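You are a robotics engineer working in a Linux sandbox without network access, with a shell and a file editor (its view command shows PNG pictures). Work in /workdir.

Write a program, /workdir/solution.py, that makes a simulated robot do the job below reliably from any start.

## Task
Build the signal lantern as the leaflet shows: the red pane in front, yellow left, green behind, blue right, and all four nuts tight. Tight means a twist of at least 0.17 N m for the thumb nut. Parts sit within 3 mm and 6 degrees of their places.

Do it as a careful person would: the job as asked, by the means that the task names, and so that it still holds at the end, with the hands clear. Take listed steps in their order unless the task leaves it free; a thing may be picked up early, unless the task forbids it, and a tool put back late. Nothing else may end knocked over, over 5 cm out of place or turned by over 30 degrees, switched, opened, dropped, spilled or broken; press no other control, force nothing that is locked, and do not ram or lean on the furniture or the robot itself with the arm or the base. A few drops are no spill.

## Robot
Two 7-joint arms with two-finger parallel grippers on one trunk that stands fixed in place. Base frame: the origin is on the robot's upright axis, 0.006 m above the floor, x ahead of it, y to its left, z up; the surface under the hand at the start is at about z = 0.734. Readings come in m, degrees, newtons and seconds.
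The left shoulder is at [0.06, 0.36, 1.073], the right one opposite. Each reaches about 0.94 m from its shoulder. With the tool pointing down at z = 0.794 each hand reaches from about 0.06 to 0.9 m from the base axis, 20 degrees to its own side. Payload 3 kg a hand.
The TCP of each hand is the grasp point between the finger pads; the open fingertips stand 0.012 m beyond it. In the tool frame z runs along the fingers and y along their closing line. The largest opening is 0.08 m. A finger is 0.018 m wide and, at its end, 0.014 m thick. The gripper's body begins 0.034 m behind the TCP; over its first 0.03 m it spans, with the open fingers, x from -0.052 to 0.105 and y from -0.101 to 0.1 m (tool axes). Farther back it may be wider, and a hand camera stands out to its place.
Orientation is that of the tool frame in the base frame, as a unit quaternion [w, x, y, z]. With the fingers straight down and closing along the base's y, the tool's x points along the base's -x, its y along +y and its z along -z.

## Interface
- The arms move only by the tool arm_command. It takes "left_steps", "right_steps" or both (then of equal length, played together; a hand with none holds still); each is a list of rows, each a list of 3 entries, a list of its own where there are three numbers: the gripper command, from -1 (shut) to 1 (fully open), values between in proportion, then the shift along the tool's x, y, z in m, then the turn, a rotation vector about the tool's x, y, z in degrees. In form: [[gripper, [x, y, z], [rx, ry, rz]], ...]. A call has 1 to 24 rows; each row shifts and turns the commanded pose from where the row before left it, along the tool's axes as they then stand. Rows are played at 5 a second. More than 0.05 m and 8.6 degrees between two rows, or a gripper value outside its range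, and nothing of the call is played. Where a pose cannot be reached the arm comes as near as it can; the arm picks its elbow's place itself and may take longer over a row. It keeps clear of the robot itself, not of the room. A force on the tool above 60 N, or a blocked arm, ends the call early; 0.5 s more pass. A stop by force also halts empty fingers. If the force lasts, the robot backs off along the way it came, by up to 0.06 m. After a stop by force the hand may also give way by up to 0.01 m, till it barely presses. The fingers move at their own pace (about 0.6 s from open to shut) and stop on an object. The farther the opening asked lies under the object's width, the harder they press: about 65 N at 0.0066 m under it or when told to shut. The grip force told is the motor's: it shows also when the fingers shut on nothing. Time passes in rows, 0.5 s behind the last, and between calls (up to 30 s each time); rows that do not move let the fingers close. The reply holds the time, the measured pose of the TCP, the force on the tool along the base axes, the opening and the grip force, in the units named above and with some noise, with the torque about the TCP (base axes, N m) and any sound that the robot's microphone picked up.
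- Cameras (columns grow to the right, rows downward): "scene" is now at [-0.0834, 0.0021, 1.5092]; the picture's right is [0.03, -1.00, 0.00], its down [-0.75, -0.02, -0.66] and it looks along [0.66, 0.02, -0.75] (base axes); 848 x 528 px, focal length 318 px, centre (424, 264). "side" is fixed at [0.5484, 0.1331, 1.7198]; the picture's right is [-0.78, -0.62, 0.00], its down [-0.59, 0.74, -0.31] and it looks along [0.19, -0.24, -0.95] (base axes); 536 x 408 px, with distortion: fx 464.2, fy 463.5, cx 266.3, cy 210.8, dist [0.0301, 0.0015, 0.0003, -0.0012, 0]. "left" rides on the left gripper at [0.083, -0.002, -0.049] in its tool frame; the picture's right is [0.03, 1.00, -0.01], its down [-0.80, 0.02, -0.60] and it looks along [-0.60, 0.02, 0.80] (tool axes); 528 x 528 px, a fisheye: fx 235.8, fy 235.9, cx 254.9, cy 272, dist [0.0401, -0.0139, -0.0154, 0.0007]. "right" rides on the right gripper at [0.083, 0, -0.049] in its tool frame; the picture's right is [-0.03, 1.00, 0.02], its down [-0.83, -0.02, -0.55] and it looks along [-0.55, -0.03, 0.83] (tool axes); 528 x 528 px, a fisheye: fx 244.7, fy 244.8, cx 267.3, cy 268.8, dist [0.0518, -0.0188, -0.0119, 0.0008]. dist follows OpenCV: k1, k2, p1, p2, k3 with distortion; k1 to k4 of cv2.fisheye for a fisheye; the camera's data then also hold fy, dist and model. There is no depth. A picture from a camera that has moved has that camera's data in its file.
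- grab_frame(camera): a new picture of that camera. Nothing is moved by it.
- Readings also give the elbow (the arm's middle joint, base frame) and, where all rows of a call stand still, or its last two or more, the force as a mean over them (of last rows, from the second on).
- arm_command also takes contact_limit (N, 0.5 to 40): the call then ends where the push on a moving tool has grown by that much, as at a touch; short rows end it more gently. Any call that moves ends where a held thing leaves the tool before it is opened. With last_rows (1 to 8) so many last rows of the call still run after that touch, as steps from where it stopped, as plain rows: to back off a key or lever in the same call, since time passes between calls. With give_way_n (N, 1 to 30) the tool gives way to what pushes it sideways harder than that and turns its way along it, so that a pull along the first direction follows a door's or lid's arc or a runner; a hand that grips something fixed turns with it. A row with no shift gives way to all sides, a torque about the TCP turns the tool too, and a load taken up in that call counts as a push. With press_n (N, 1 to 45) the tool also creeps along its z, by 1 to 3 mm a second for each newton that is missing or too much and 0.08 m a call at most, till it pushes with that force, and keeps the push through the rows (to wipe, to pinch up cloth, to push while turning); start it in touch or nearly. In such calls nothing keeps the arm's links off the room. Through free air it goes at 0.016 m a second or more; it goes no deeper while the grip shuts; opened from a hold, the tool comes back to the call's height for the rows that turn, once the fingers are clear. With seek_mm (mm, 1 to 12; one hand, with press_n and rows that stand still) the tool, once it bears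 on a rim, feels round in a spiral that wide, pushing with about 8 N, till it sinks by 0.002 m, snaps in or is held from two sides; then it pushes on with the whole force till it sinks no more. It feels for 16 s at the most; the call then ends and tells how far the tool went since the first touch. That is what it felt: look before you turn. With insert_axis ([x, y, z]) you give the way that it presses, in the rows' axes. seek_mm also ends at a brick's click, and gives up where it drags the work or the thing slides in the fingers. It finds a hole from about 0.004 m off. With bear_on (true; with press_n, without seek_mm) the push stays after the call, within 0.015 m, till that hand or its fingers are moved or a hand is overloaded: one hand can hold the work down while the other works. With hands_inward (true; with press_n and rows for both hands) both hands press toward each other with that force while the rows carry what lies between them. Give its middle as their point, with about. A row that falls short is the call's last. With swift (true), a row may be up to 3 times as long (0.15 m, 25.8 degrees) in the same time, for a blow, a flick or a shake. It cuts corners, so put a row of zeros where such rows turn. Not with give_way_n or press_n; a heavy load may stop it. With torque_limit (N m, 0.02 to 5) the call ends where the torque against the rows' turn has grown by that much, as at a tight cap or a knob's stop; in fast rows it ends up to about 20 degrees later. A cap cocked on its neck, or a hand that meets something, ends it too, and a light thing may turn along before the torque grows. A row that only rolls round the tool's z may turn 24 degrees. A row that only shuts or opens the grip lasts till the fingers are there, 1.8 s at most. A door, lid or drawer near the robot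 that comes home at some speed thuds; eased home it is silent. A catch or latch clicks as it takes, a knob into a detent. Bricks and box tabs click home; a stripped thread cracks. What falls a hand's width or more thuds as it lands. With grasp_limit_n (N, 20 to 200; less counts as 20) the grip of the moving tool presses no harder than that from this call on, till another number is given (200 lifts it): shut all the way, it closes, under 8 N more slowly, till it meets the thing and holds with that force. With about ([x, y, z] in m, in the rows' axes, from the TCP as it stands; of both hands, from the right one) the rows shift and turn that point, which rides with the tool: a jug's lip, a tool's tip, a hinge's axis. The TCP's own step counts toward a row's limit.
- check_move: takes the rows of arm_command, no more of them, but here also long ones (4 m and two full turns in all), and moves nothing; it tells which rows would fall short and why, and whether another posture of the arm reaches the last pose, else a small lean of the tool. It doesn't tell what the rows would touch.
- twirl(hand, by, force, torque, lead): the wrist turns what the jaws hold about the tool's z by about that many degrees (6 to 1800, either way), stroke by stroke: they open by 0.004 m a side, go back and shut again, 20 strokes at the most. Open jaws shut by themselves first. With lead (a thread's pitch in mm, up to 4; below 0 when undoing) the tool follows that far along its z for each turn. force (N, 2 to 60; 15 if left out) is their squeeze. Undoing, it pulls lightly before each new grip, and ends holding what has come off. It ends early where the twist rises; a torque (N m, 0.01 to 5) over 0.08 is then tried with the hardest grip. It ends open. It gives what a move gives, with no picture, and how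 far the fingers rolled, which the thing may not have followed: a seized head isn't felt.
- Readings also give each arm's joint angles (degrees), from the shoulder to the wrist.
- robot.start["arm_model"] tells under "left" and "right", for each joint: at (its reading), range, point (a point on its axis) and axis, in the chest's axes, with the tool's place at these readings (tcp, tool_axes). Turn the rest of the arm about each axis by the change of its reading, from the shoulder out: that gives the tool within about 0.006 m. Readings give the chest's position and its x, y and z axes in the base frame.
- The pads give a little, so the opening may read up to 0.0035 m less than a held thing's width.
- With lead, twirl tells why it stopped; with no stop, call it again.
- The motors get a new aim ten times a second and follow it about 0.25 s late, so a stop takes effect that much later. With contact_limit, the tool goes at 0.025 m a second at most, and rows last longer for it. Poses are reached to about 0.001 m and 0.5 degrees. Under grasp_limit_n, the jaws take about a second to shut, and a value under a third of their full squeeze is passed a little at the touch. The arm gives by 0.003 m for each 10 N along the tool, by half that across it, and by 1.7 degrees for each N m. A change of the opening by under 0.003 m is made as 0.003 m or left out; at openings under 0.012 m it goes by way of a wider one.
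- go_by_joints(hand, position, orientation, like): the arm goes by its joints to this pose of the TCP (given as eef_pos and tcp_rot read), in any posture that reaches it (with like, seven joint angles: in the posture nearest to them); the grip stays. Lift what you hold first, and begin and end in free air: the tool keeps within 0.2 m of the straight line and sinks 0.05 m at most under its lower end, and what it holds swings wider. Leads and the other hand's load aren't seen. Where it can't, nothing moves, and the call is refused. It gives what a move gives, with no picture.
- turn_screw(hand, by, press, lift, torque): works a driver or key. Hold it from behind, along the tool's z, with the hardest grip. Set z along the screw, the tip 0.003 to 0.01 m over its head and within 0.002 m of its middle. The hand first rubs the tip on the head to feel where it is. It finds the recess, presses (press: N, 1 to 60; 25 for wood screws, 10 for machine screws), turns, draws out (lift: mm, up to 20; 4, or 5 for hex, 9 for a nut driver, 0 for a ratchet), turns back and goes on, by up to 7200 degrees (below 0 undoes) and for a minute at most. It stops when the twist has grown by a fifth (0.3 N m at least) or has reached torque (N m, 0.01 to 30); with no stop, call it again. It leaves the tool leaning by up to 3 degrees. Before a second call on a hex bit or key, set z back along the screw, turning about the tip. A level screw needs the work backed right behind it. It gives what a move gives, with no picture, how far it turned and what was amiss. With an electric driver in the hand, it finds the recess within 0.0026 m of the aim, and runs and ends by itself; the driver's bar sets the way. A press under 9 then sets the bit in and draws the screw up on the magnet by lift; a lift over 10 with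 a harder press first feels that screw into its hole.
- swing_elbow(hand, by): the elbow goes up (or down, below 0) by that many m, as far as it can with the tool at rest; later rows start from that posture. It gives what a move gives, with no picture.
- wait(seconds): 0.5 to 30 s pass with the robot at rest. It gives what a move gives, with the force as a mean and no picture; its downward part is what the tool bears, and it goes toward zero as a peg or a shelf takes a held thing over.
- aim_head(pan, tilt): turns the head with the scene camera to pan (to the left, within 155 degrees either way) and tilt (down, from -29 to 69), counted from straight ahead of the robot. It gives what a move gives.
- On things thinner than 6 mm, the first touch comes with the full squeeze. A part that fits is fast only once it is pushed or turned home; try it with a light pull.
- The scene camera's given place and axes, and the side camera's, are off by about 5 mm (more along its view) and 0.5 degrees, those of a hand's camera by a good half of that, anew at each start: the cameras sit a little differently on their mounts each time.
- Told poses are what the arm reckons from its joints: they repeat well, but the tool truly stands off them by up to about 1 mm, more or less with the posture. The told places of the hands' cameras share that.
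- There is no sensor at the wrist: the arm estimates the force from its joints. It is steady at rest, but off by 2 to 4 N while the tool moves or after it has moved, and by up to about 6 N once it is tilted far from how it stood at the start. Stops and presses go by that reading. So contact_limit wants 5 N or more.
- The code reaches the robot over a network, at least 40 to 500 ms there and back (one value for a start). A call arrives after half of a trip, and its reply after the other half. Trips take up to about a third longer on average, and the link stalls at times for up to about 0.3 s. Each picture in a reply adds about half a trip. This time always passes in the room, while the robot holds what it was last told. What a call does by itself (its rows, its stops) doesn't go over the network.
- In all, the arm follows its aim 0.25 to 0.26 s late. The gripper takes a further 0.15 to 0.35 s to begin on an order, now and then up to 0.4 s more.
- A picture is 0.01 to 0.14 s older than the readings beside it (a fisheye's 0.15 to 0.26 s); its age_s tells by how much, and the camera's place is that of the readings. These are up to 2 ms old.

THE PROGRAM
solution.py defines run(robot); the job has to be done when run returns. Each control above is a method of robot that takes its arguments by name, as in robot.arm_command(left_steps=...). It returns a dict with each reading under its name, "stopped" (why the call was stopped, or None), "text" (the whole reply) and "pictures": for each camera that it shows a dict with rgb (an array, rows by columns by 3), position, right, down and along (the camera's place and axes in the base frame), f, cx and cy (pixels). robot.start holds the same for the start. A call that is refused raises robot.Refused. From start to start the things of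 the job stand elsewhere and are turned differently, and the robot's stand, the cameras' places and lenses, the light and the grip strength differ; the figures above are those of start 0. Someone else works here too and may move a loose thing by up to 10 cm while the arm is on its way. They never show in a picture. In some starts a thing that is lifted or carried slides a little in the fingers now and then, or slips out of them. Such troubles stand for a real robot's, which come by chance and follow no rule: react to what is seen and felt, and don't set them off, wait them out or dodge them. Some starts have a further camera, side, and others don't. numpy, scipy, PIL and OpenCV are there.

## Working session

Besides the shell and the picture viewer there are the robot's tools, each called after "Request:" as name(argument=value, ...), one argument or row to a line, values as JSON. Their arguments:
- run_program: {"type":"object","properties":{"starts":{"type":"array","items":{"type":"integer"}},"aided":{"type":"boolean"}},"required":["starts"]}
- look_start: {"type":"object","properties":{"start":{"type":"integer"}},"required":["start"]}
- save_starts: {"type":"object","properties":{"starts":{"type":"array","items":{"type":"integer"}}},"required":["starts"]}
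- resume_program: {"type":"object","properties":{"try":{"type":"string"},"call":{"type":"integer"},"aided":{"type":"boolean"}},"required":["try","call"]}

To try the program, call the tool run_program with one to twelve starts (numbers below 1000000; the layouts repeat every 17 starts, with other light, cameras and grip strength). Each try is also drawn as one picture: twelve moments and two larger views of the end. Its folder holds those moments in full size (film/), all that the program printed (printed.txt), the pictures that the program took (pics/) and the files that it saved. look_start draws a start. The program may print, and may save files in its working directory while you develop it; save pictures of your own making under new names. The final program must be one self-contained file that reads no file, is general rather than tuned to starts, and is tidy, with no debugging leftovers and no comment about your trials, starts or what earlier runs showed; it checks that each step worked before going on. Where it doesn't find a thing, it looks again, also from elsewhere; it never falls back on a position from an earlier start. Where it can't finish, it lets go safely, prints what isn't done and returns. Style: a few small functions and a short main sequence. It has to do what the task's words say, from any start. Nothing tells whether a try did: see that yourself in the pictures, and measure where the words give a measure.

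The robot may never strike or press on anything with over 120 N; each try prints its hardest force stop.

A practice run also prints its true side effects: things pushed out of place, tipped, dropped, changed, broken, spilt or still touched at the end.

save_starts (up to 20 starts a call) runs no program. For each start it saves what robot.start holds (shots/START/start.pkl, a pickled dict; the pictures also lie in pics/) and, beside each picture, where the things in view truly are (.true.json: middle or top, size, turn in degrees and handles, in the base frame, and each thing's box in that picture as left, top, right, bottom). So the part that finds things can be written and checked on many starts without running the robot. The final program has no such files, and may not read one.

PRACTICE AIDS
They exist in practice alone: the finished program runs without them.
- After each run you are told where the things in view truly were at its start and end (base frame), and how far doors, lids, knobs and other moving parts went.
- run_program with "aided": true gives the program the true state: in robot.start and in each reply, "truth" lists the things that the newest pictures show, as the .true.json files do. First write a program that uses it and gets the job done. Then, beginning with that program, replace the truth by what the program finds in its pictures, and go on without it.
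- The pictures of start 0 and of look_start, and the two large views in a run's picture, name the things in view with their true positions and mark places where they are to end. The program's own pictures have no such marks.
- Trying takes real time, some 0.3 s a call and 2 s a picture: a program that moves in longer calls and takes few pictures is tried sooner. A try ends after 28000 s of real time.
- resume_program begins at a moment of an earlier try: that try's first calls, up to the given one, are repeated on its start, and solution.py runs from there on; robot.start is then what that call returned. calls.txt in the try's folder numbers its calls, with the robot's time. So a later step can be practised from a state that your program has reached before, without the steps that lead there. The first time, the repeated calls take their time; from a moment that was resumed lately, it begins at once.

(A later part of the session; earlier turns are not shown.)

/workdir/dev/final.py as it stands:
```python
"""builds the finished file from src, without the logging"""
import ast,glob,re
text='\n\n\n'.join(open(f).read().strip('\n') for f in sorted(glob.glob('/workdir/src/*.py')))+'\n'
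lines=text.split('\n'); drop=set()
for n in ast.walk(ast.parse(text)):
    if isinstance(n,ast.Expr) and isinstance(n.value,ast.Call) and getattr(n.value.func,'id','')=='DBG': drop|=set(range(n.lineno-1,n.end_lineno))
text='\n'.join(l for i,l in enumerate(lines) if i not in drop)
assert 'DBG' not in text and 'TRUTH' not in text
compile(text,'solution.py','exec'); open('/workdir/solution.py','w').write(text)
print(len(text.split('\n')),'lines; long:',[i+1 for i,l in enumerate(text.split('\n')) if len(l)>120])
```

```bash
cd /workdir && cat src/50_bench.py src/60_grips.py
```

```text
# ---------------------------------------------------------------- the bench

class Bench:
    """The two hands and what is known of the things on the table."""

    def __init__(self, robot):
        self.hands = [Hand(robot, "left"), Hand(robot, "right")]
        self.level, self.size = 0.74, MM  # first guesses; calibrate measures both
        self.base = self.rim = None
        self.loose, self.fixed = [], []
        self.fitted, self.tight = [], []  # parts posed in the base's frame, and the tight nuts among them
        self.checked = 0  # how many of them have been seen in their places

    def lantern(self):
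        if self.base is None:
            return []
        return [self.base] + [part.at(self.base.pose @ part.pose) for part in self.fitted]

    def things(self, but=None):
        return [thing for thing in self.lantern() + self.loose + self.fixed if thing is not but]

    def model(self, name, tilt=0, floor=None):
        """Such a thing, turned about its x and resting at the height floor, or else at its usual one."""
        floor = floor or self.level + KINDS[name].floor * self.size
        thing = Thing(name, KINDS[name].shape, Pose(turn((tilt, 0, 0))), self.size)
        return thing.at(thing.pose.moved((floor - thing.bottom()) * UP - thing.middle() * FLAT))

    def free_places(self, name):
        """The places on the base that still lack such a part."""
        places = [Pose(about_z(yaw), np.array(place) * self.size) for *place, yaw in KINDS[name].places]
        taken = [part.pose.p for part in self.fitted if part.name == name]
        return [place for place in places if all(norm(place.p - p) > 0.02 for p in taken)]

    def goals(self, name):
        return [self.base.pose @ place for place in self.free_places(name)]

    def slack_nuts(self):
        return [part for part in self.fitted if part.name == "nut" and part not in self.tight]

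    def missing(self, name):
        """How many of those things should lie about but are not known."""
        known = [thing.name for thing in self.loose + [hand.held for hand in self.hands if hand.held]]
        return (len(self.free_places(name)) if KINDS[name].places else 1) - known.count(name)

    def replace(self, old, *new):
        self.loose = [*new, *(thing for thing in self.loose if thing is not old)]

    def inside(self, points):
        """How far each point lies within the table's rim."""
        return -(points[..., :2] @ self.rim.equations[:, :2].T + self.rim.equations[:, 2]).max(-1)

    def other(self, hand):
        return self.hands[hand is self.hands[0]]

    def stand_by(self, hand, busy=()):
        """Takes an idle hand to where it watches the lantern, or farther off if a busy place is near."""
        pose = Pose(pointing_down(-hand.sign * 45), (0.45, hand.sign * 0.62, self.level + 0.3))
        if self.base and not hand.held and all(hand.sign * (p[1] - self.base.pose.p[1]) < 0.085 for p in busy):
            pose = Pose(pointing_down(-hand.sign * 80, 35), self.base.pose.p + (-0.05, hand.sign * 0.27, 0.24))
        if norm(hand.pose.p - pose.p) > 0.02 or norm(turn_of(hand.pose.R.T @ pose.R)) > 5:
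            hand.travel(pose, self.level + CRUISE * self.size)

    def bring(self, hand, pose):
        """Takes one hand to the pose, with the other out of the way."""
        self.stand_by(self.other(hand), (hand.pose.p, pose.p))
        hand.travel(hand.within_reach(pose), self.level + CRUISE * self.size)

    def look(self, hand):
        view, other = hand.look(), self.other(hand)
        view.screens.append(other.body(other.pose, other.opening))
        view.balance(self.level)
        return view

    def look_at(self, hand, point, yaw, pitch, slant, height):
        """A picture of the point, seen at slant degrees from the vertical, with the TCP at the height."""
        axes = pointing_down(yaw, pitch)
        camera = axes @ hand.camera
        back = (self.level + height + camera[2] - point[2]) * np.tan(np.radians(slant))
        place = point - about_z(yaw)[:, 0] * back - camera
        self.bring(hand, hand.within_reach(Pose(axes, (*place[:2], self.level + height)), 0.02))
        return self.look(hand)

    def overview(self, hand, attempt=0):
        """Pictures of that hand's half of the table; each attempt takes them from elsewhere."""
        shift, yaw = ((0, 0), (0.13, 40), (-0.1, -25))[attempt % 3]
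        return [self.look_at(hand, np.array([x + shift, hand.sign * y, self.level]), -hand.sign * yaw, -12, 0, 0.3)
                for x, y in ((0.61, 0.12), (0.56, 0.31))]

    def find(self, guesses, views, count, others, tile=0.03, least=0.6):
        """Up to count things which the pictures show besides the others; guesses are pairs of model and area."""
        kind, found = KINDS[guesses[0][0].name], []
        ratings = [rated(thing, shown, others) for model, area in guesses
                   for _, thing, shown in search(model, views, others, area, tile)[:4 + 3 * count]]
        for score, thing in sorted(ratings, key=FIRST, reverse=True):
            core = thing.point(kind.core.mean(0))[None]
            if all(other.distance(core)[0] > 6 * MM * thing.is_plumb() for other in others + found):
                DBG('cand', thing.name, round(score, 2), thing.middle(), round(yaw_of(thing.pose.R)), round(tilt_of(thing.pose.R)), TRUTH(thing), level=2 if len(found) <= count and score > .5 else 9)
                if score > least:
                    found.append(faced(thing, views)[0] if kind.mark else thing)
        return found[:count]

    def find_base(self, views):
        """Each picture is fitted alone, as the table's height and the kit's size are not yet known."""
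        fits = [refine(thing, [view], (), (6, 6, 12, 0, 0, 5))
                for view in views for _, thing, _ in search(self.model("base"), [view], (), AREA)[:5]]
        base, score = max(fits, key=LAST, default=(None, 0))
        if score < 0.65:
            raise Trouble("the base is not to be seen")
        return base

    def calibrate(self, first, views):
        """Measures the cameras' seats, the table's height and the kit's size on the base."""
        def unpack(x):
            base = Thing("base", first.shape, first.pose.moved(x[:3] * MM, x[3] * UP), first.size * (1 + x[4]))
            return base, {hand: Pose(turn(x[k + 3:k + 6]), x[k:k + 3] * MM) for hand, k in zip(self.hands, (5, 11))}

        def sightings(x):
            base, errors = unpack(x)
            return [(view.corrected(errors[hand]), base, ()) for hand in self.hands for view in views[hand]]

        base, x = first, None
        for hand in (None, *self.hands[::-1]):
            for yaw, pitch, slant in ((-30, 12, 40), (45, -22, 12), (90, 12, 40), (150, -5, 28)) if hand else ():
                views[hand].append(self.look_at(hand, base.point(50 * UP), -hand.sign * yaw, pitch, slant, 0.18))
            x, edges = fit(sightings, [8, 8, 15, 5, 0.05] + [2, 2, 3, 0.3, 0.3, 0.3] * 2, (10, 7, 5, 3, 2, 1.5, 1.5), x)
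            base, errors = unpack(x)
            self.level, self.size = base.pose.p[2], base.size
        base, lead = faced(base, [view for view, _, _ in sightings(x)])
        DBG('calib', x, base.pose.p * 1000, self.size * 127000, [round(agreement([e]), 2) for e in edges], lead, TRUTH(base))
        if agreement(edges) < 0.68 or lead < 0.2:
            raise Trouble("the pictures of the base do not agree")
        self.base = base
        for hand, error in errors.items():
            hand.camera_error = error

    def note_parts(self, views, floors=()):
        """Searches for the missing things: as they are laid out, and as they may lie on the floors after a fall."""
        for name, kind in KINDS.items():
            for tilts, least in [(kind.falls, 0.82)] * bool(floors) + [(kind.falls + kind.props, 0.6)]:
                if name != "base" and self.missing(name) > 0:
                    guesses = [(self.model(name), AREA)]
                    guesses += [(self.model(name, tilt, floor), area) for tilt in tilts for floor, area in floors]
                    self.loose += self.find(guesses, views, self.missing(name), self.things(), least=least)

    def floors(self):
        """The height and area of each top on which a fallen part can lie."""
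        tops = [thing.point(z * UP) for thing in self.lantern() + self.loose for z in KINDS[thing.name].tops]
        table = np.array([self.rim.min_bound, self.rim.max_bound])
        return [(self.level, table), *((top[2], around(top, 0.11)) for top in tops if top[2] > self.level + 0.01)]

    def survey(self, attempt):
        wide = {hand: self.overview(hand, attempt) for hand in self.hands}
        self.calibrate(self.find_base([views[0] for views in wide.values()]), {hand: wide[hand][:1] for hand in wide})
        views = [view.corrected(hand.camera_error) for hand in wide for view in wide[hand]]
        self.fixed, self.rim = [find_leaflet(views, self.level)], ConvexHull(find_table(views, self.level))
        self.note_parts(views)


# ---------------------------------------------------------------- choosing a grip

@dataclasses.dataclass
class Plan:
    """A way to take a part: stance is its pose in the grip against its pose at rest, grip the tool's against that."""

    effort: float = np.inf
    part: Thing = None
    goals: list = ()
    hand: Hand = None
    stance: Pose = None
    grip: Pose = None

    def __lt__(self, other):
        return self.effort < other.effort


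def twins(pose, step):
    """The pose turned about its z in steps; a step of 0 stands for any turn."""
    return [pose @ Pose(about_z(yaw)) for yaw in range(0, 360, step or 15)]


def likest(poses, pose):
    return min(poses, key=lambda other: norm(turn_of(other.R.T @ pose.R)))


def open_width(part, room):
    return KINDS[part.name].width * part.size + 2 * room


def clear_width(part):
    """The opening with which the fingers come down beside a part, and leave it again."""
    return open_width(part, (8 + 2.5 * KINDS[part.name].play * part.is_plumb()) * MM)


def grips(part, slant):
    """(cost, lean of the part, tool pose in the part's frame) for the ways to hold it, the plainest first."""
    kind = KINDS[part.name]
    yaws = range(0, kind.same, kind.repeat) if kind.same else (0,)
    leans = range(-kind.play, kind.play + 1, 3) if part.is_plumb() else (0,)
    options = itertools.product(yaws, range(-slant, slant + 1, 8), leans, kind.sides)
    return sorted([(abs(pitch) / 10 + abs(lean) / 2 + abs(x) / 12, Pose(turn((lean, 0, 0))),
                    Pose(pointing_down(yaw, pitch), np.array([x, 0, kind.hold + abs(pitch) / 20]) * part.size))
                   for yaw, pitch, lean, x in options], key=FIRST)


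def turning_grips(part):
    """The same for a fallen part: from all round, and with as much lean as it rocks back from when set down."""
    kind, middle = KINDS[part.name], part.local(part.middle())[2]
    options = []
    for lean, pitch in itertools.product(sorted({0, -kind.rock, kind.rock}, key=abs), range(-176, 177, 8)):
        pivot = Pose(None, (middle + (kind.hold - 7 - middle) * np.sign(116 - abs(pitch))) * part.size * UP)
        options.append((abs(lean) / 9, pivot @ Pose(turn((0, lean, 0))) @ pivot.inverse(),
                        pivot @ Pose(pointing_down(0, pitch)) @ Pose(None, -9 * MM * UP)))
    return options


def strain(hand, tool, rise):
    """How awkward that pose of the tool is for the arm; infinite if it cannot get there from rise above."""
    if abs(tool.R[2, 0]) > 0.84 or not hand.reaches(tool) or not hand.reaches(tool.raised(rise)):
        return np.inf
    slope = 8 * (1 + tool.R[2, 2]) ** 2 + 4 * abs(tool.R[2, 1] * tool.R[2, 2])
    return slope + (hand.heading(tool)[1] / 120) ** 2 + max(0, 0.03 - hand.spare(tool)) / 0.015


def crowding(bench, hand, pose, opening, others):
    """How close the gripper and the wrist come to the other things; infinite if they are blocked."""
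    body, wrist = hand.body(pose, opening), hand.wrist(pose)
    points = body.point(body.shape.frame)
    if np.any(bench.inside(points[points[:, 2] < bench.level + 0.7 * MM]) > -0.01):
        return np.inf
    gap = body.gap([thing for thing in others if thing.distance(pose.p[None])[0] < 0.17])
    gap = min(gap, *(thing.distance(wrist).min() - 0.055 for thing in others))
    return max(0, 0.012 - gap) / 0.003 if gap > 2 * MM else np.inf


def easiest(bench, hand, part, grip, poses, rise):
    """(effort, pose) for that pose of the part, or twin of it, in which it is held most easily by the grip."""
    options = [(strain(hand, twin @ grip, rise), twin) for pose in poses for twin in twins(pose, KINDS[part.name].same)]
    opening, others = clear_width(part), bench.things(but=part)
    best = (np.inf, None)
    for cost, pose in sorted(options, key=FIRST):
        if cost < best[0]:
            cost += max(crowding(bench, hand, (pose @ grip).raised(z), opening, others) for z in (0, 0.045))
        if cost < best[0] and hand.gets_to(pose @ grip):
            best = (cost, pose)
    return best


def easiest_goal(bench, hand, part, grip, goals):
    return easiest(bench, hand, part, grip, goals, (KINDS[part.name].entry + 25) * part.size)


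def plan_grip(bench, part, goals, options):
    """The easiest way to take the part to one of the goals by one of the grips."""
    ends = [part.pose] if part.stands() or KINDS[part.name].ends else [part.pose, part.flipped().pose]
    best = Plan()
    for (cost, lean, grip), hand in itertools.product(options, bench.hands):
        if cost < best.effort - 0.3:
            taking, twin = easiest(bench, hand, part, lean @ grip, ends, 0.03)
            if cost + taking < best.effort - 0.3:
                effort = cost + taking + easiest_goal(bench, hand, part, grip, goals)[0]
                best = min(best, Plan(effort, part, goals, hand, part.pose.inverse() @ twin @ lean, grip))
    DBG('plan', part.name, round(best.effort, 1), round(tilt_of(part.pose.R)), '->', round(tilt_of(goals[0].R)), round(goals[0].p[2] - bench.level, 3))
    return best


def free_spots(bench, part, tilt=0, reserved=()):
    """For each hand a pose of the part, turned about its x, on a roomy spot of the table."""
    spots = grid((0.42, -0.46), (0.7, 0.47), 0.02, bench.level + 5 * MM).reshape(-1, 3)
    gaps = [bench.inside(spots), *(thing.distance(spots) for thing in [*bench.things(but=part), *reserved])]
    room, rest = np.min(gaps, axis=0).clip(max=0.14), bench.model(part.name, tilt, bench.level).pose
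    best = {hand: spots[np.argmax(room - 0.1 * norm(spots[:, :2] - (0.55, 0.2 * hand.sign)))] for hand in bench.hands}
    return [Pose(about_z(90 - 135 * hand.sign), spot * FLAT) @ rest for hand, spot in best.items()]


def plan_move(bench, part):
    """The next move of a loose part: into the lantern if a grip suits that, or else to a free spot."""
    kind = KINDS[part.name]
    if part.stands() or part.name in PANES:
        plan = plan_grip(bench, part, bench.goals(part.name), grips(part, kind.slant))
        tilt, options = 0, grips(part, 48)
    else:
        tilt, options = 90, turning_grips(part)
        plan = plan_grip(bench, part, free_spots(bench, part), options)
    if plan.effort < 7 or part.name in PANES:
        return plan
    goals = free_spots(bench, part, tilt)
    if any(norm((goal.p - part.pose.p) * FLAT) < 0.03 for goal in goals) and plan.hand:
        return plan
    detour = plan_grip(bench, part, goals, options)
    return min(plan, dataclasses.replace(detour, effort=detour.effort + 3))


def building_site(bench):
    """Where to slide the base so that both hands can work on it, and the light parts that lie in the way."""
    base, others = bench.base, bench.things(but=bench.base)
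    spots = np.concatenate([[base.pose.p], grid((0.46, -0.2), (0.72, 0.21), 0.01, bench.level).reshape(-1, 3)])
    plate = base.point(grid((-PLATE, -PLATE), (PLATE + 1, PLATE + 1), PLATE / 3, 2).reshape(-1, 3))
    track = np.linspace(0, spots - spots[0], 9)[1:, :, None] + plate
    gaps = np.array([thing.distance(track.reshape(-1, 3)).reshape(track.shape[:3]).min(-1) for thing in others])
    way = norm(spots - spots[0])
    light = np.array([thing.name in ("roof", "candle", "nut") for thing in others])
    blocking = ((gaps.min(1) < 0.01) | light[:, None] & (gaps[:, -1] < 0.028)) & (way > 0)
    room = np.where(blocking, 1, gaps[:, -1]).min(0)
    spare = np.array([min(hand.spare(Pose(pointing_down(0), p + 0.24 * UP)) for hand in bench.hands) for p in spots])
    cramped, stretched = np.maximum(0.07 - room, 0) / 0.03, np.maximum(0.11 - spare, 0) / 0.015
    best = np.argmin(cramped ** 2 + stretched ** 2 + way / 0.2 + (way > 0) + np.where(light, 5, 1000) @ blocking)
    return spots[best], list(itertools.compress(others, blocking[:, best]))


def route(start, goal, toll, stride=0.02):
    """Poses by which an oblong thing slides from start to the goal, or as near to it as it can get."""
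    def left(pose):
        return np.abs([*(goal.p - pose.p)[:2] / stride, wrap(yaw_of(goal.R.T @ pose.R), 180) / 15])

    steps = np.vstack([np.eye(3, dtype=int), -np.eye(3, dtype=int)])
    queue, tried, trails = [(0, 0, (0, 0, 0))], {(0, 0, 0)}, {(0, 0, 0): [start]}
    while queue and len(tried) < 4000:
        _, spent, last = heapq.heappop(queue)
        if left(trails[last][-1]).max() <= 0.6:
            break
        for node in set(map(tuple, steps + last)) - tried:
            tried.add(node)
            pose = start.moved(stride * FLAT * node, 15 * UP * node)
            cost = spent + 1 + toll(pose)
            if cost < np.inf:
                trails[node] = trails[last] + [pose]
                heapq.heappush(queue, (cost + 2 * left(pose).sum() + norm(left(pose)), cost, node))
    return min(trails.values(), key=lambda trail: left(trail[-1]).sum())[1:]
```

```bash
cd /workdir && cat src/70_handling.py
```

```text
# ---------------------------------------------------------------- taking and setting down

def wick(view, candle):
    """Above 0 if a dark speck shows in the middle of the candle's top, below 0 if none does."""
    tones = view.colours(view.pixels(candle.point(grid((-4, -4), (4.1, 4.1), 0.5, 52))), view.tones)[..., 1]
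    return (np.median(tones) - tones.min() - 0.3) * (unit(candle.local(view.pose.p) - 50 * UP)[2] > 0.5)


def right_end(part, views, others):
    """The part, turned end for end if the pictures show it so."""
    if part.name == "candle":
        return max(part, part.flipped(), key=lambda end: sum(wick(view, end) for view in views))
    score, flipped = rated(part.flipped(), views, others)
    return flipped if score > rated(part, views, others)[0] + 0.03 else part


def spot(bench, part, views, others, radius=0.02):
    """The part as the pictures show it now, within radius of where it was last seen; else None."""
    kind, ratings = KINDS[part.name], [rated(part, views, others)]
    if ratings[0][0] < 0.8:
        area = around(part.middle(), radius)
        guesses = [(bench.model(part.name, tilt, part.bottom()), area) for tilt in {0, *kind.falls}]
        for near in bench.find(guesses, views, 1, others, radius / 3):
            ratings.append(rated(part.at(likest(twins(near.pose, kind.repeat), part.pose)), views, others))
    score, seen = max(ratings, key=FIRST)
    DBG('spot', part.name, [s for s, _ in ratings], (seen.middle() - part.middle()) * 1000, TRUTH(seen))
    if score < 0.62:
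        return None
    return right_end(seen, views, others) if kind.ends else seen


def confirm(bench, hand, part, tool, radius=0.02):
    """Looks at a loose part from that pose of the tool; notes and gives it as it lies now."""
    hand.width = 0.08
    bench.bring(hand, tool)
    seen = spot(bench, part, [bench.look(hand)], bench.things(but=part), radius)
    if seen is None:
        raise Trouble(f"the {part.name} is no longer where it was")
    bench.replace(part, seen)
    return seen


def has_moved(part, seen):
    return norm(seen.pose.p - part.pose.p) > 6 * MM or norm(turn_of(seen.pose.R.T @ part.pose.R)) > 10


def find_lantern(bench, views):
    """Finds the lantern again by its roof or, while that is not on, by its base."""
    top = next((part for part in bench.lantern() if part.name == "roof"), bench.base)
    seen = spot(bench, top, views, [thing for thing in bench.things() if thing.name != top.name], 0.12)
    if seen:
        turned, lead = faced(seen, views)
        seen = turned if top is bench.base and lead > 0.5 else seen
        bench.base = bench.base.at(seen.pose @ top.pose.inverse() @ bench.base.pose)


def grips_it(hand, part):
    width = open_width(part, 0)
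    return 0.8 * width - 1.5 * MM < hand.opening < width + 4 * MM


def check_hold(hand):
    part = hand.held
    if not grips_it(hand, part):
        hand.held = None
        raise Trouble(f"the {part.name} is not in the {hand.side} hand")


def take(bench, plan):
    """Grips the part and lifts it a little. If it is seen to have shifted, only notes that."""
    part, hand, grip = plan.part, plan.hand, plan.stance @ plan.grip
    DBG('take', part.name, hand.side, round(hand.heading(part.pose @ grip)[1]), 180 - tilt_of((part.pose @ grip).R), hand.spare(part.pose @ grip), 'lean', tilt_of(plan.stance.R), plan.grip.p[0])
    tool = part.pose @ grip
    back = UP if abs(tool.R[2, 1]) < 0.15 else -tool.R[:, 2]
    over = tool.moved(0.055 * back)
    if part.name in PANES:  # from straight behind only its edge would show
        over = max((over @ Pose(None, (0, y, 0)) for y in (-0.035, 0.035)), key=lambda p: hand.spare(p) + 9 * p.p[2])
    seen = confirm(bench, hand, part, over)
    if has_moved(part, seen):
        return False
    hand.jaws(clear_width(part))
    hand.go(hand.within_reach((seen.pose @ grip).moved(0.05 * back)))
    hand.settle((seen.pose @ grip).moved(0.027 * back), 0.5 * MM)
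    if not hand.feel(hand.aim.moved(-0.027 * back), 0.025, 8):
        raise Trouble(f"the fingers met something beside the {part.name}")
    hand.jaws(0, grasp_limit_n=40)
    hand.play(hand.pause(3))
    hand.held = part.at(plan.grip.inverse())
    check_hold(hand)
    bench.replace(seen)
    hand.feel(hand.aim.raised(0.028), 0.025, 40)
    check_hold(hand)
    return True


def release(hand, part):
    hand.jaws(clear_width(part))
    hand.held = None
    if not hand.feel(hand.aim.raised(0.025), 0.025, 10):
        raise Trouble(f"the fingers do not come off the {part.name}")
    hand.go(hand.within_reach(hand.aim.raised(0.03)), speed=0.1)


def choose_goal(bench, hand, goals):
    cost, goal = easiest_goal(bench, hand, hand.held, hand.held.pose.inverse(), goals)
    if cost == np.inf:
        raise Trouble(f"the {hand.held.name} cannot be placed as it sits in the hand")
    return goal


def set_down(bench, hand, goals):
    """Puts the held part on the table at the easiest of the goals."""
    part, goal = hand.held, choose_goal(bench, hand, goals)
    tool = goal @ part.pose.inverse()
    bench.bring(hand, tool.raised(0.06))
    check_hold(hand)
    if hand.feel(tool.raised(0.01), 0.025, 8):
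        hand.feel(tool.raised(-0.008), 0.008, 6)
    check_hold(hand)
    DBG('set down', part.name, (hand.pose.p - tool.p) * 1000, 180 - tilt_of(tool.R))
    if hand.pose.p[2] - tool.p[2] > 0.014:
        raise Trouble(f"something is in the way under the {part.name}")
    bench.replace(None, part.at(goal))
    release(hand, part)


def draw_base(bench, site):
    """Hooks shut fingers into the base's ring and draws it toward the site, as far as the gripper has room."""
    base, others = bench.base, bench.things(but=bench.base)
    shifts, options = np.linspace(0, site - base.pose.p, 7), []
    for hand, yaw, pitch, lean in itertools.product(bench.hands, QUARTERS, (0, -6, 6), (0, -15, 15)):
        hook = base.pose @ Pose(pointing_down(yaw, pitch, lean), (PLATE_TOP * base.size + 17 * MM) * UP)
        cost = strain(hand, hook, 0.03)
        if cost < np.inf:
            costs = np.maximum.accumulate([crowding(bench, hand, hook.moved(s), 0, others) for s in shifts])
            options += [(cost + costs[k] - 2 * k, hand, hook, shifts[k]) for k in range(1, len(shifts))]
    cost, hand, hook, shift = min(options, key=FIRST, default=(np.inf,) * 4)
    if cost == np.inf:
        raise Trouble("no hand can get at the base")
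    DBG('draw', hand.side, cost, hand.spare(hook), shift)
    hand.width = 0
    bench.bring(hand, hook.raised(0.1))
    if hand.feel(hook, 0.025, 8):
        hand.feel(hook.moved(shift + 7 * MM * unit(shift)), 0.02, 35)
        hand.feel(hand.aim.moved(-7 * MM * unit(shift)), 0.02, 35)
    hand.feel(hand.within_reach(hand.aim.raised(0.06)), 0.025, 15)
    hand.width = 0.08


def make_room(bench):
    """Slides the base to where both hands can work on it, unless it stands there already."""
    for _ in range(8):
        base, (site, in_the_way) = bench.base, building_site(bench)
        DBG('site', site, base.pose.p, [part.name for part in in_the_way])
        if norm(site - base.pose.p) < 0.015:
            return
        if in_the_way:
            part, track = in_the_way[0], [base.at(Pose(base.pose.R, p)) for p in np.linspace(base.pose.p, site, 4)]
            carry_out(bench, plan_grip(bench, part, free_spots(bench, part, 0, track), grips(part, 48)), part.name)
        else:
            draw_base(bench, site)
            hand = min(bench.hands, key=lambda hand: norm(hand.pose.p - site))
            bench.base = base.at(base.pose.moved((hand.pose.p - base.pose.p) * FLAT))
            find_lantern(bench, [bench.look_at(hand, bench.base.point(50 * UP), 0, 0, 30, 0.2)])
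    raise Trouble("the base cannot be moved to where it can be worked on")


def overhang(bench, hand, flat):
    """A berth at that hand's side of the table from which a flat pane juts out, to be taken by its faces."""
    view = bench.look_at(hand, np.array([0.44, hand.sign * 0.58, bench.level]), -hand.sign * 45, -25, 0, 0.2)
    known, seen = bench.rim.points, find_table([view], bench.level)
    bench.rim = ConvexHull(np.vstack([known[hand.sign * known[:, 1] < 0.3], seen]))
    bench.stand_by(hand, [hand.shoulder])
    corner, berths = seen[np.argmax(seen @ (-1, hand.sign))], []
    for x, yaw in itertools.product((0.06, 0.11), (0, 20)):
        *outward, offset = max(bench.rim.equations, key=lambda line: line @ (corner[0] + x, corner[1], 1))
        point = corner + (x, 0) - np.multiply(outward, (corner + (x, 0)) @ outward + offset + 8 * MM)
        berths.append(Pose(about_z(np.degrees(np.arctan2(-outward[0], outward[1])) + hand.sign * yaw), (*point, 0)))
    efforts = [plan_move(bench, flat.at(berth @ flat.pose)).effort for berth in berths]
    DBG('side', corner, [(*berth.p[:2], yaw_of(berth.R)) for berth in berths], efforts)
    if min(efforts) == np.inf:
        raise Trouble(f"the {flat.name} pane cannot be taken at the table's rim")
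    return berths[np.argmin(efforts)]


def slide_way(bench, flat, start, others):
    """The berths through which a part is slid: into the open, or else toward the rim and, from close by, over it."""
    def toll(berth):
        slid = flat.at(berth @ flat.pose)
        over = Pose(pointing_down(0), slid.middle() + 0.07 * UP)
        if bench.inside(berth.p) < min(0.04, bench.inside(start.p)):
            return np.inf
        rooms = {thing: thing.distance(over.p[None])[0] for thing in others}
        rubs = sum(max(0, 15 - slid.gap([thing]) / MM) for thing, room in rooms.items() if room < 0.11)
        return rubs + 60 * max(0, 0.06 - min(rooms.values())) + 100 * max(0, -bench.hands[side].spare(over))

    side = int(start.p[1] < bench.base.pose.p[1] + 0.05)
    if flat.name not in PANES:
        return route(start, free_spots(bench, flat)[side], toll)
    end = overhang(bench, bench.hands[side], flat)
    if norm(end.p - start.p) < 0.14:
        return [start, likest(twins(end, 180), start)]
    return route(start, end @ Pose(None, (0, -0.09, 0)), toll)


def touches(part, lift):
    """(opening, tool pose) for the ways to set the fingertips on a part whose top lies lift over its middle."""
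    middle = part.local(part.middle())
    points = [(0, part.point((1.4 * x, 0, k * middle[2]))) for x in KINDS[part.name].sides for k in (1, 0.3, 1.7)]
    return [(opening, Pose(pointing_down(yaw, pitch), point + lift * UP) @ Pose(None, (-0.009 * np.sign(pitch), 0, -0.012)))
            for opening, point in [(0.045, part.middle())] * (part.name in PANES) + points[:1 if middle[2] < 30 else 9]
            for yaw in range(0, 360, 15) for pitch in (0, -20, 20, -40, 40)]


def plan_slide(bench, part, way, lift):
    """The hand, its opening and the tool's poses that get the part farthest along the way.

    Shut fingers cannot steer a part, so they go a short stretch only.
    """
    def effort(hand, opening, tool):
        cost = strain(hand, tool, 0.03)
        return cost if cost == np.inf else cost + 2 * crowding(bench, hand, tool, opening, others)

    others, slides = bench.things(but=part), []
    options = [(hand, *touch) for hand in bench.hands for touch in touches(part, lift)]
    for hand, opening, touch in sorted(options, key=lambda option: effort(*option) - 400 * option[1])[:250]:
        tools = [berth @ way[0].inverse() @ touch for berth in way[:None if opening else 7]]
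        efforts = list(itertools.takewhile(np.isfinite, (effort(hand, opening, tool) for tool in tools)))
        if len(efforts) > 1:
            slides.append((np.mean(efforts) - 3 * len(efforts) - 100 * opening, hand, opening, tools[:len(efforts)]))
    if not slides:
        raise Trouble(f"no hand can get at the {part.name}")
    return min(slides, key=FIRST)[1:]


def slide_free(bench, part):
    """Slides a fallen part under the fingertips toward where it can be taken."""
    flat = bench.model(part.name, round(tilt_of(part.pose.R)) if part.is_plumb() else 90, bench.level)
    way = slide_way(bench, flat, Pose(part.berth().R, part.middle() * FLAT), bench.things(but=part))
    hand, opening, tools = plan_slide(bench, part, way, flat.middle()[2] - bench.level)
    DBG('route', np.array([(*pose.p[:2] * 1000, yaw_of(pose.R)) for pose in way[:len(tools)]]).round().astype(int).tolist().__repr__(), hand.side, 180 - tilt_of(tools[0].R), opening, len(way))
    seen = confirm(bench, hand, part, tools[0].raised(0.09))
    if has_moved(part, seen):
        return
    hand.width = opening
    hand.go(hand.within_reach(tools[0].raised(0.07)))
    hand.feel(tools[0].raised(-5 * MM), 0.015, 6)
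    rows = [row for tool in tools[:0:-2][::-1] for row in hand.rows_to(tool, 0.05, 4)]
    hand.play(hand.pause(3) + rows, press_n=10, insert_axis=(-tools[0].R[2]).tolist())
    berth = hand.pose @ tools[0].inverse() @ way[0]
    slid = flat.at(Pose(about_z(yaw_of(berth.R)), berth.p * FLAT) @ flat.pose)
    bench.replace(seen, slid)
    hand.go(hand.within_reach(hand.pose.raised(0.03)), speed=0.05)
    confirm(bench, hand, slid, hand.pose.raised(0.06), 0.05)


def carry_out(bench, plan, name):
    """Takes the part and, unless it is bound for the lantern, sets it down again."""
    if plan.hand is None:
        raise Trouble(f"no {name} is to be seen that a hand can get at")
    if take(bench, plan) and plan.part.at(plan.goals[0]).bottom() < bench.level + 5 * MM:
        set_down(bench, plan.hand, plan.goals)


def fetch(bench, name):
    """The hand that has taken such a part, in a grip that suits its place."""
    for _ in range(14):
        for hand in bench.hands:
            if hand.held and hand.held.name == name and hand.held.pose.R[2, 2] < -0.7:
                return hand
            if hand.held:
                put_aside(bench, hand)
        parts = [part for part in bench.loose if part.name == name]
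        plan = min((plan_move(bench, part) for part in parts), default=Plan())
        fallen = [part for part in parts if tilt_of(part.pose.R) > 1 or name == "nut"]
        if plan.hand is None and fallen:
            slide_free(bench, fallen[0])
        else:
            carry_out(bench, plan, name)
    raise Trouble(f"no grip on the {name} suits its place")


def put_aside(bench, hand):
    set_down(bench, hand, [goal for tilt in {0, *KINDS[hand.held.name].falls} for goal in free_spots(bench, hand.held, tilt)])
```

```bash
cd /workdir && cat src/80_fitting.py src/90_main.py
```

```text
# ---------------------------------------------------------------- fitting a part

def seat(held, x):
    """The held part shifted and turned in the tool's frame."""
    return held.at(Pose(turn(x[3:6]), np.multiply(x[:3], MM)) @ held.pose)


def seat_spread(held):
    return (3, 0.5, 3, 0.4, 4, 0.4) if held.name in ("post", *PANES) else (3, 0.5, 3, 1, 4, 3)


def follow_slide(bench, hand, views):
    """Finds the held part again, which may have slid or swung between the pads."""
    held, others = hand.held, bench.things()

    def tried(start):
        slid = seat(held, start)
        x, edges = fit(lambda x: [(view, held.at(hand.pose @ seat(slid, x).pose), others) for view in views],
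                       seat_spread(held), (6, 4, 2.5, 1.5))
        return agreement(edges) - 0.07 * any(start), seat(slid, x)

    options = [tried((x, 0, z, 0, pitch, 0)) for x in (0, -5, 5) for z in (0, 7) for pitch in (0, -7, 7, -14, 14)]
    score, hand.held = max(options, key=FIRST)
    DBG('slide', options[0][0], score, (hand.held.point(KINDS[held.name].hold * UP) - held.point(KINDS[held.name].hold * UP)) * 1000, turn_of(hand.held.pose.R @ held.pose.R.T))


def sight(bench, hand):
    """Measures the lantern, and the held part against it, with the cameras of both hands."""
    own, second = bench.look(hand), bench.look(bench.other(hand))
    if hand.held:
        check_hold(hand)
        follow_slide(bench, hand, [own, second])
    held, base = hand.held, bench.base

    def sightings(x):
        bench.base = base.at(base.pose.moved(x[6:9] * MM, x[9] * UP))
        hand.held = held and seat(held, x)
        things = [*([hand.load()] if held else []), *bench.lantern()]
        return [(view, thing, [other for other in things + bench.loose if other is not thing])
                for thing in things for view in (own, second.shifted(x[10:] * MM))
                if thing is things[0] or thing.name in ("base", "post", "roof")]

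    x, edges = fit(sightings, [*seat_spread(held or base), 2, 2, 0.5, 1.5, 1, 1, 1], (6, 4, 2.5, 1.5, 1.5))
    DBG('sight', x.round(2), round(agreement(edges[2 if held else 0:]), 2), [round(agreement([e]), 2) for e in edges])
    DBG('     base', TRUTH(bench.base), '| held', held and TRUTH(hand.load()))
    if agreement(edges[2 if held else 0:]) < 0.45:
        bench.base = base
        raise Trouble("the lantern is no longer where it was")
    return [own, second.shifted(x[10:] * MM)]


def see_play(bench, views):
    """Measures how the posts and the roof sit within their play."""
    things = bench.things() + [hand.load() for hand in bench.hands if hand.held]
    for index, part in enumerate(things[1:1 + len(bench.fitted)]):
        if part.name in ("post", "roof"):
            others = [thing for thing in things if thing is not part]
            seen, score = refine(part, views, others, (0.15, 0.15, 0.1, 0, 0, 1.5), (4, 2.5, 1.5, 1.5))
            bench.fitted[index] = part.at(bench.base.pose.inverse() @ seen.pose)
            DBG('     play', part.name, round(score, 2), bench.fitted[index].pose.p / bench.size, wrap(yaw_of(bench.fitted[index].pose.R), 90))


def between_posts(bench, place):
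    """A pane's place, lined up with the grooves of its two posts."""
    ends = []
    for end in place.outer(np.array([(-40, 0, 100), (40, 0, 100)]) * bench.size):
        post = min((part for part in bench.fitted if part.name == "post"), key=lambda part: norm(part.pose.p - end))
        ends.append(min(post.point(circle(9, 101, 4)), key=lambda groove: norm(groove - end)))
    way, middle = ends[1] - ends[0], (ends[0] + ends[1]) / 2
    return Pose(about_z(np.degrees(np.arctan2(way[1], way[0]))), (*middle[:2], place.p[2]))


def lower(hand, home):
    """Lowers the hand by touch toward the height home: slowly where its part enters and where it lands."""
    kind = KINDS[hand.held.name]
    entered = max(kind.entry * hand.held.size - 5 * MM, 3 * MM)
    for height, speed, extra in ((entered, 0.005, 0), (3 * MM, 0.02, 3), (-kind.push * 0.6 * MM, 0.005, 0)):
        drop = hand.aim.p[2] - home - height
        if drop > 0.1 * MM and not hand.feel(hand.aim.raised(-drop), speed, kind.push + extra):
            break
    check_hold(hand)


def insert(bench, hand):
    """Lowers the held part into a free place of the lantern, and gives that place."""
    name = hand.held.name
    entry = KINDS[name].entry * bench.size
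    place = bench.base.pose.inverse() @ choose_goal(bench, hand, bench.goals(name))

    def tool(height=0.0):
        exact = between_posts(bench, place) if name in PANES else place
        return (bench.base.pose @ exact @ hand.held.pose.inverse()).raised(height)

    def is_home(attempt):
        DBG('home?', name, (hand.pose.p - tool().p) * 1000)
        return -3 * MM < hand.pose.p[2] - tool().p[2] < (1.5 + 0.2 * attempt) * MM

    bench.bring(hand, tool(entry + 0.025))
    bench.stand_by(bench.other(hand))
    sight(bench, hand)
    for attempt, (x, y) in enumerate([(0, 0), (0, 0), (MM, 0), (-MM, 0), (0, MM), (0, -MM)]):
        hand.go(tool(entry + 6 * MM), speed=0.05)
        views = sight(bench, hand)
        if name in PANES:
            see_play(bench, views)
        hand.settle(tool(entry + 2 * MM) @ Pose(None, (x, y, 0)))
        lower(hand, tool().p[2])
        if not is_home(attempt):
            sight(bench, hand)
        if not is_home(attempt):
            lower(hand, tool().p[2])
        if is_home(attempt):
            return place
        hand.feel(hand.aim.raised(tool(entry + 6 * MM).p[2] - hand.aim.p[2]), 0.02, 40)
    raise Trouble(f"the {name} does not go into its place")


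def is_fitted(bench, part, views):
    """Whether the pictures show the part, which is posed in the base's frame."""
    others = [other.at(bench.base.pose @ other.pose) for other in bench.fitted if other is not part]
    score, seen = rated(part.at(bench.base.pose @ part.pose), views, [bench.base, *others, *bench.loose])
    DBG('fitted?', part.name, score, (seen.pose.p - bench.base.pose.outer(part.pose.p)) * 1000, [0], TRUTH(seen))
    return score > (0.35 if part.name in PANES else 0.55)


def fit_part(bench, name):
    hand = fetch(bench, name)
    place = insert(bench, hand)
    bench.fitted.append(hand.held.at(place))
    release(hand, hand.held)
    hand.width = 0.08
    hand.go(hand.within_reach(hand.aim.raised(max(bench.level + 0.16 - hand.aim.p[2], 0.01))), speed=0.1)
    views = sight(bench, hand)
    if not is_fitted(bench, bench.fitted[-1], views):
        raise Trouble(f"the {name} is not seen in its place")
    bench.checked = len(bench.fitted)
    see_play(bench, views)


# ---------------------------------------------------------------- tightening a nut

def nut_grip(bench, nut, angle):
    """The tool's pose on a fitted nut, turned by angle from where its back is toward the chimney."""
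    stud = bench.base.pose.outer(nut.point(KINDS["nut"].hold * UP))
    x, y, _ = bench.base.pose.p - stud
    return Pose(pointing_down(np.degrees(np.arctan2(y, x)) + angle), stud)


def reach_nut(bench, nut):
    """Sets the open jaws of a hand round the nut. Gives the hand, and the angles between which it can turn."""
    angles = {hand: [angle for angle in range(54, -55, -6) if hand.reaches(nut_grip(bench, nut, angle))]
              for hand in bench.hands}
    hand = max(angles, key=lambda hand: len(angles[hand]) - abs(hand.heading(nut_grip(bench, nut, 0))[1]) / 200)
    if len(angles[hand]) < 10:
        raise Trouble("no hand can turn the nut")
    first, last = angles[hand][0], angles[hand][-1]
    DBG('tighten', hand.side, first, last, hand.heading(nut_grip(bench, nut, 0))[1])
    hand.width = 0.08
    bench.bring(hand, nut_grip(bench, nut, first).raised(0.04))
    bench.stand_by(bench.other(hand))
    sight(bench, hand)
    hand.width = open_width(nut, 6 * MM)
    hand.go(nut_grip(bench, nut, first).raised(0.015), speed=0.05)
    if not hand.feel(nut_grip(bench, nut, first), 0.02, 8):
        raise Trouble("the fingers met something beside the nut")
    return hand, first, last


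def regrip(hand, nut, tool):
    """Lets go of the nut, turns back to the pose of the tool and grips it again."""
    hand.width = open_width(nut, 6 * MM)
    rows = hand.pause(1) + hand.rolls(turn_of(hand.aim.R.T @ tool.R)[2], 23) + hand.rows_to(tool, 0.02) + hand.pause(1)
    hand.width = 0
    if not hand.play(rows + hand.pause(2), grasp_limit_n=40) or not grips_it(hand, nut):
        raise Trouble("the nut is not on its stud")


def nip_up(hand, nut):
    """Turns the nut on a little with the hardest grip, and gives the twist that it has borne.

    The arm's reading drifts with every move, so the twist is measured by how far it falls as the jaws open.
    """
    hand.jaws(0, grasp_limit_n=200)
    hand.play(hand.rolls(9, 3))
    loaded = hand.twist
    hand.jaws(open_width(nut, 4 * MM))
    DBG('twists', loaded - hand.twist, hand.twist)
    return loaded - hand.twist


def tighten(bench, nut):
    """Runs the nut down its stud stroke by stroke, and nips it up where it begins to resist."""
    hand, first, last = reach_nut(bench, nut)
    sweep, seated = first - last, ROOF_TOP * nut.size
    surplus = 0.0  # by how much the twists that were measured add up to more than is asked
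    for turned in range(0, 4000, sweep):
        regrip(hand, nut, nut_grip(bench, nut, first))
        pace = 22 if nut.pose.p[2] > seated + 1.5 * MM else 12
        if hand.play(hand.rows_to(hand.aim.raised(-0.7 * MM), 0.02) + hand.rolls(sweep, pace), torque_limit=0.3):
            nut.pose = nut.pose.raised(max(-PITCH * sweep / 360, seated - nut.pose.p[2]))
            if turned < 2700:
                continue
        regrip(hand, nut, nut_grip(bench, nut, first))
        for _ in range(6):
            surplus += max(nip_up(hand, nut) - 1.15 * TIGHT, 0)
            if surplus > 0.1:
                DBG('tight', turned)
                bench.tight.append(nut)
                release(hand, nut)
                hand.jaws(0.08)
                return find_lantern(bench, [bench.look(hand), bench.look(bench.other(hand))])
    raise Trouble("the nut does not get tight")


# ---------------------------------------------------------------- the job

def withdraw(bench):
    """Raises both hands; one that holds no part opens a little first."""
    for hand in bench.hands:
        hand.jaws(0 if hand.held else hand.opening + 8 * MM)
        rise = bench.level + CRUISE * bench.size - hand.pose.p[2]
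        if rise > 0.02:
            hand.aim = hand.pose
            hand.feel(hand.within_reach(hand.pose.raised(rise)), 0.025, 30)
        if not (hand.held and grips_it(hand, hand.held)):
            hand.held, hand.width = None, 0.08


def review_lantern(bench):
    """Checks whether the last part is really in its place, and whether the next has dropped into its own."""
    views = [bench.look_at(hand, bench.base.point(80 * UP), -hand.sign * yaw, 0, 35, 0.25)
             for hand in bench.hands[::-1] for yaw in (30, 120)]
    find_lantern(bench, views)
    if bench.fitted[bench.checked:] and not is_fitted(bench, bench.fitted[-1], views):
        bench.fitted.pop()
    for name in ORDER[len(bench.fitted):][:1]:
        parts = [bench.model(name).at(place) for place in bench.free_places(name)]
        bench.fitted += [part for part in parts if bench.missing(name) > 0 and is_fitted(bench, part, views)][:1]


def look_again(bench, attempt):
    """Checks all that is known against new pictures, and searches for what is missing."""
    withdraw(bench)
    if bench.rim is not None:
        views = [view for hand in bench.hands for view in bench.overview(hand, attempt)]
        review_lantern(bench)
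        seen = [rated(thing, nearest(views, thing.pose.p), bench.things(but=thing)) for thing in bench.loose]
        DBG('again', [(thing.name, round(float(score), 2)) for score, thing in seen].__repr__())
        bench.loose = [thing for score, thing in seen if score > 0.65]
        bench.note_parts(views, bench.floors())


def persist(bench, step, *arguments):
    """Does a step; where it goes wrong, looks again and starts it anew."""
    for attempt in itertools.count():
        try:
            if attempt:
                look_again(bench, attempt - 1)
            return step(*arguments)
        except Trouble as trouble:
            DBG('TROUBLE', trouble)
            if attempt == 4:
                raise
            print(f"Trying again: {trouble}.")


def build_up_to(bench, count):
    """Sees to it that the first count parts of the leaflet are fitted, and that the nuts among them are tight."""
    while len(bench.fitted) < count or bench.slack_nuts():
        if bench.slack_nuts():
            tighten(bench, bench.slack_nuts()[0])
        else:
            fit_part(bench, ORDER[len(bench.fitted)])


def let_go(bench):
    """Sets down what is still held, and takes the hands away from the work."""
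    withdraw(bench)
    for hand in bench.hands:
        if hand.held:
            put_aside(bench, hand)
    for hand in bench.hands:
        bench.stand_by(hand, [hand.shoulder])


def run(robot):
    bench = Bench(robot)
    attempts = itertools.count()
    try:
        persist(bench, lambda: bench.survey(next(attempts)))
        persist(bench, make_room, bench)
        for count in range(1, len(ORDER) + 1):
            persist(bench, build_up_to, bench, count)
        print("The lantern is built and its nuts are tight.")
    except (Trouble, robot.Refused) as trouble:
        print(f"Not done: {trouble}. Still to be fitted: {', '.join(ORDER[len(bench.fitted):]) or 'nothing'}.",
              f"Nuts that are not tight: {ORDER.count('nut') - len(bench.tight)}.")
    try:
        let_go(bench)
    except (Trouble, robot.Refused) as trouble:
        print(f"The hands are not clear: {trouble}.")
```

```bash
cd /workdir && sed -i 's/if attempt == 4:/if attempt == 7:/' src/90_main.py && grep -n "attempt == " src/90_main.py && python3 dev/final.py && awk 'length>120 {print FILENAME": "FNR": "$0}' src/*.py | grep -v DBG
```

```text
48:            if attempt == 7:
1727 lines; long: [1361, 1434]
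src/70_handling.py: 210:     return [(opening, Pose(pointing_down(yaw, pitch), point + lift * UP) @ Pose(None, (-0.009 * np.sign(pitch), 0, -0.012)))
src/70_handling.py: 284:     set_down(bench, hand, [goal for tilt in {0, *KINDS[hand.held.name].falls} for goal in free_spots(bench, hand.held, tilt)])
```

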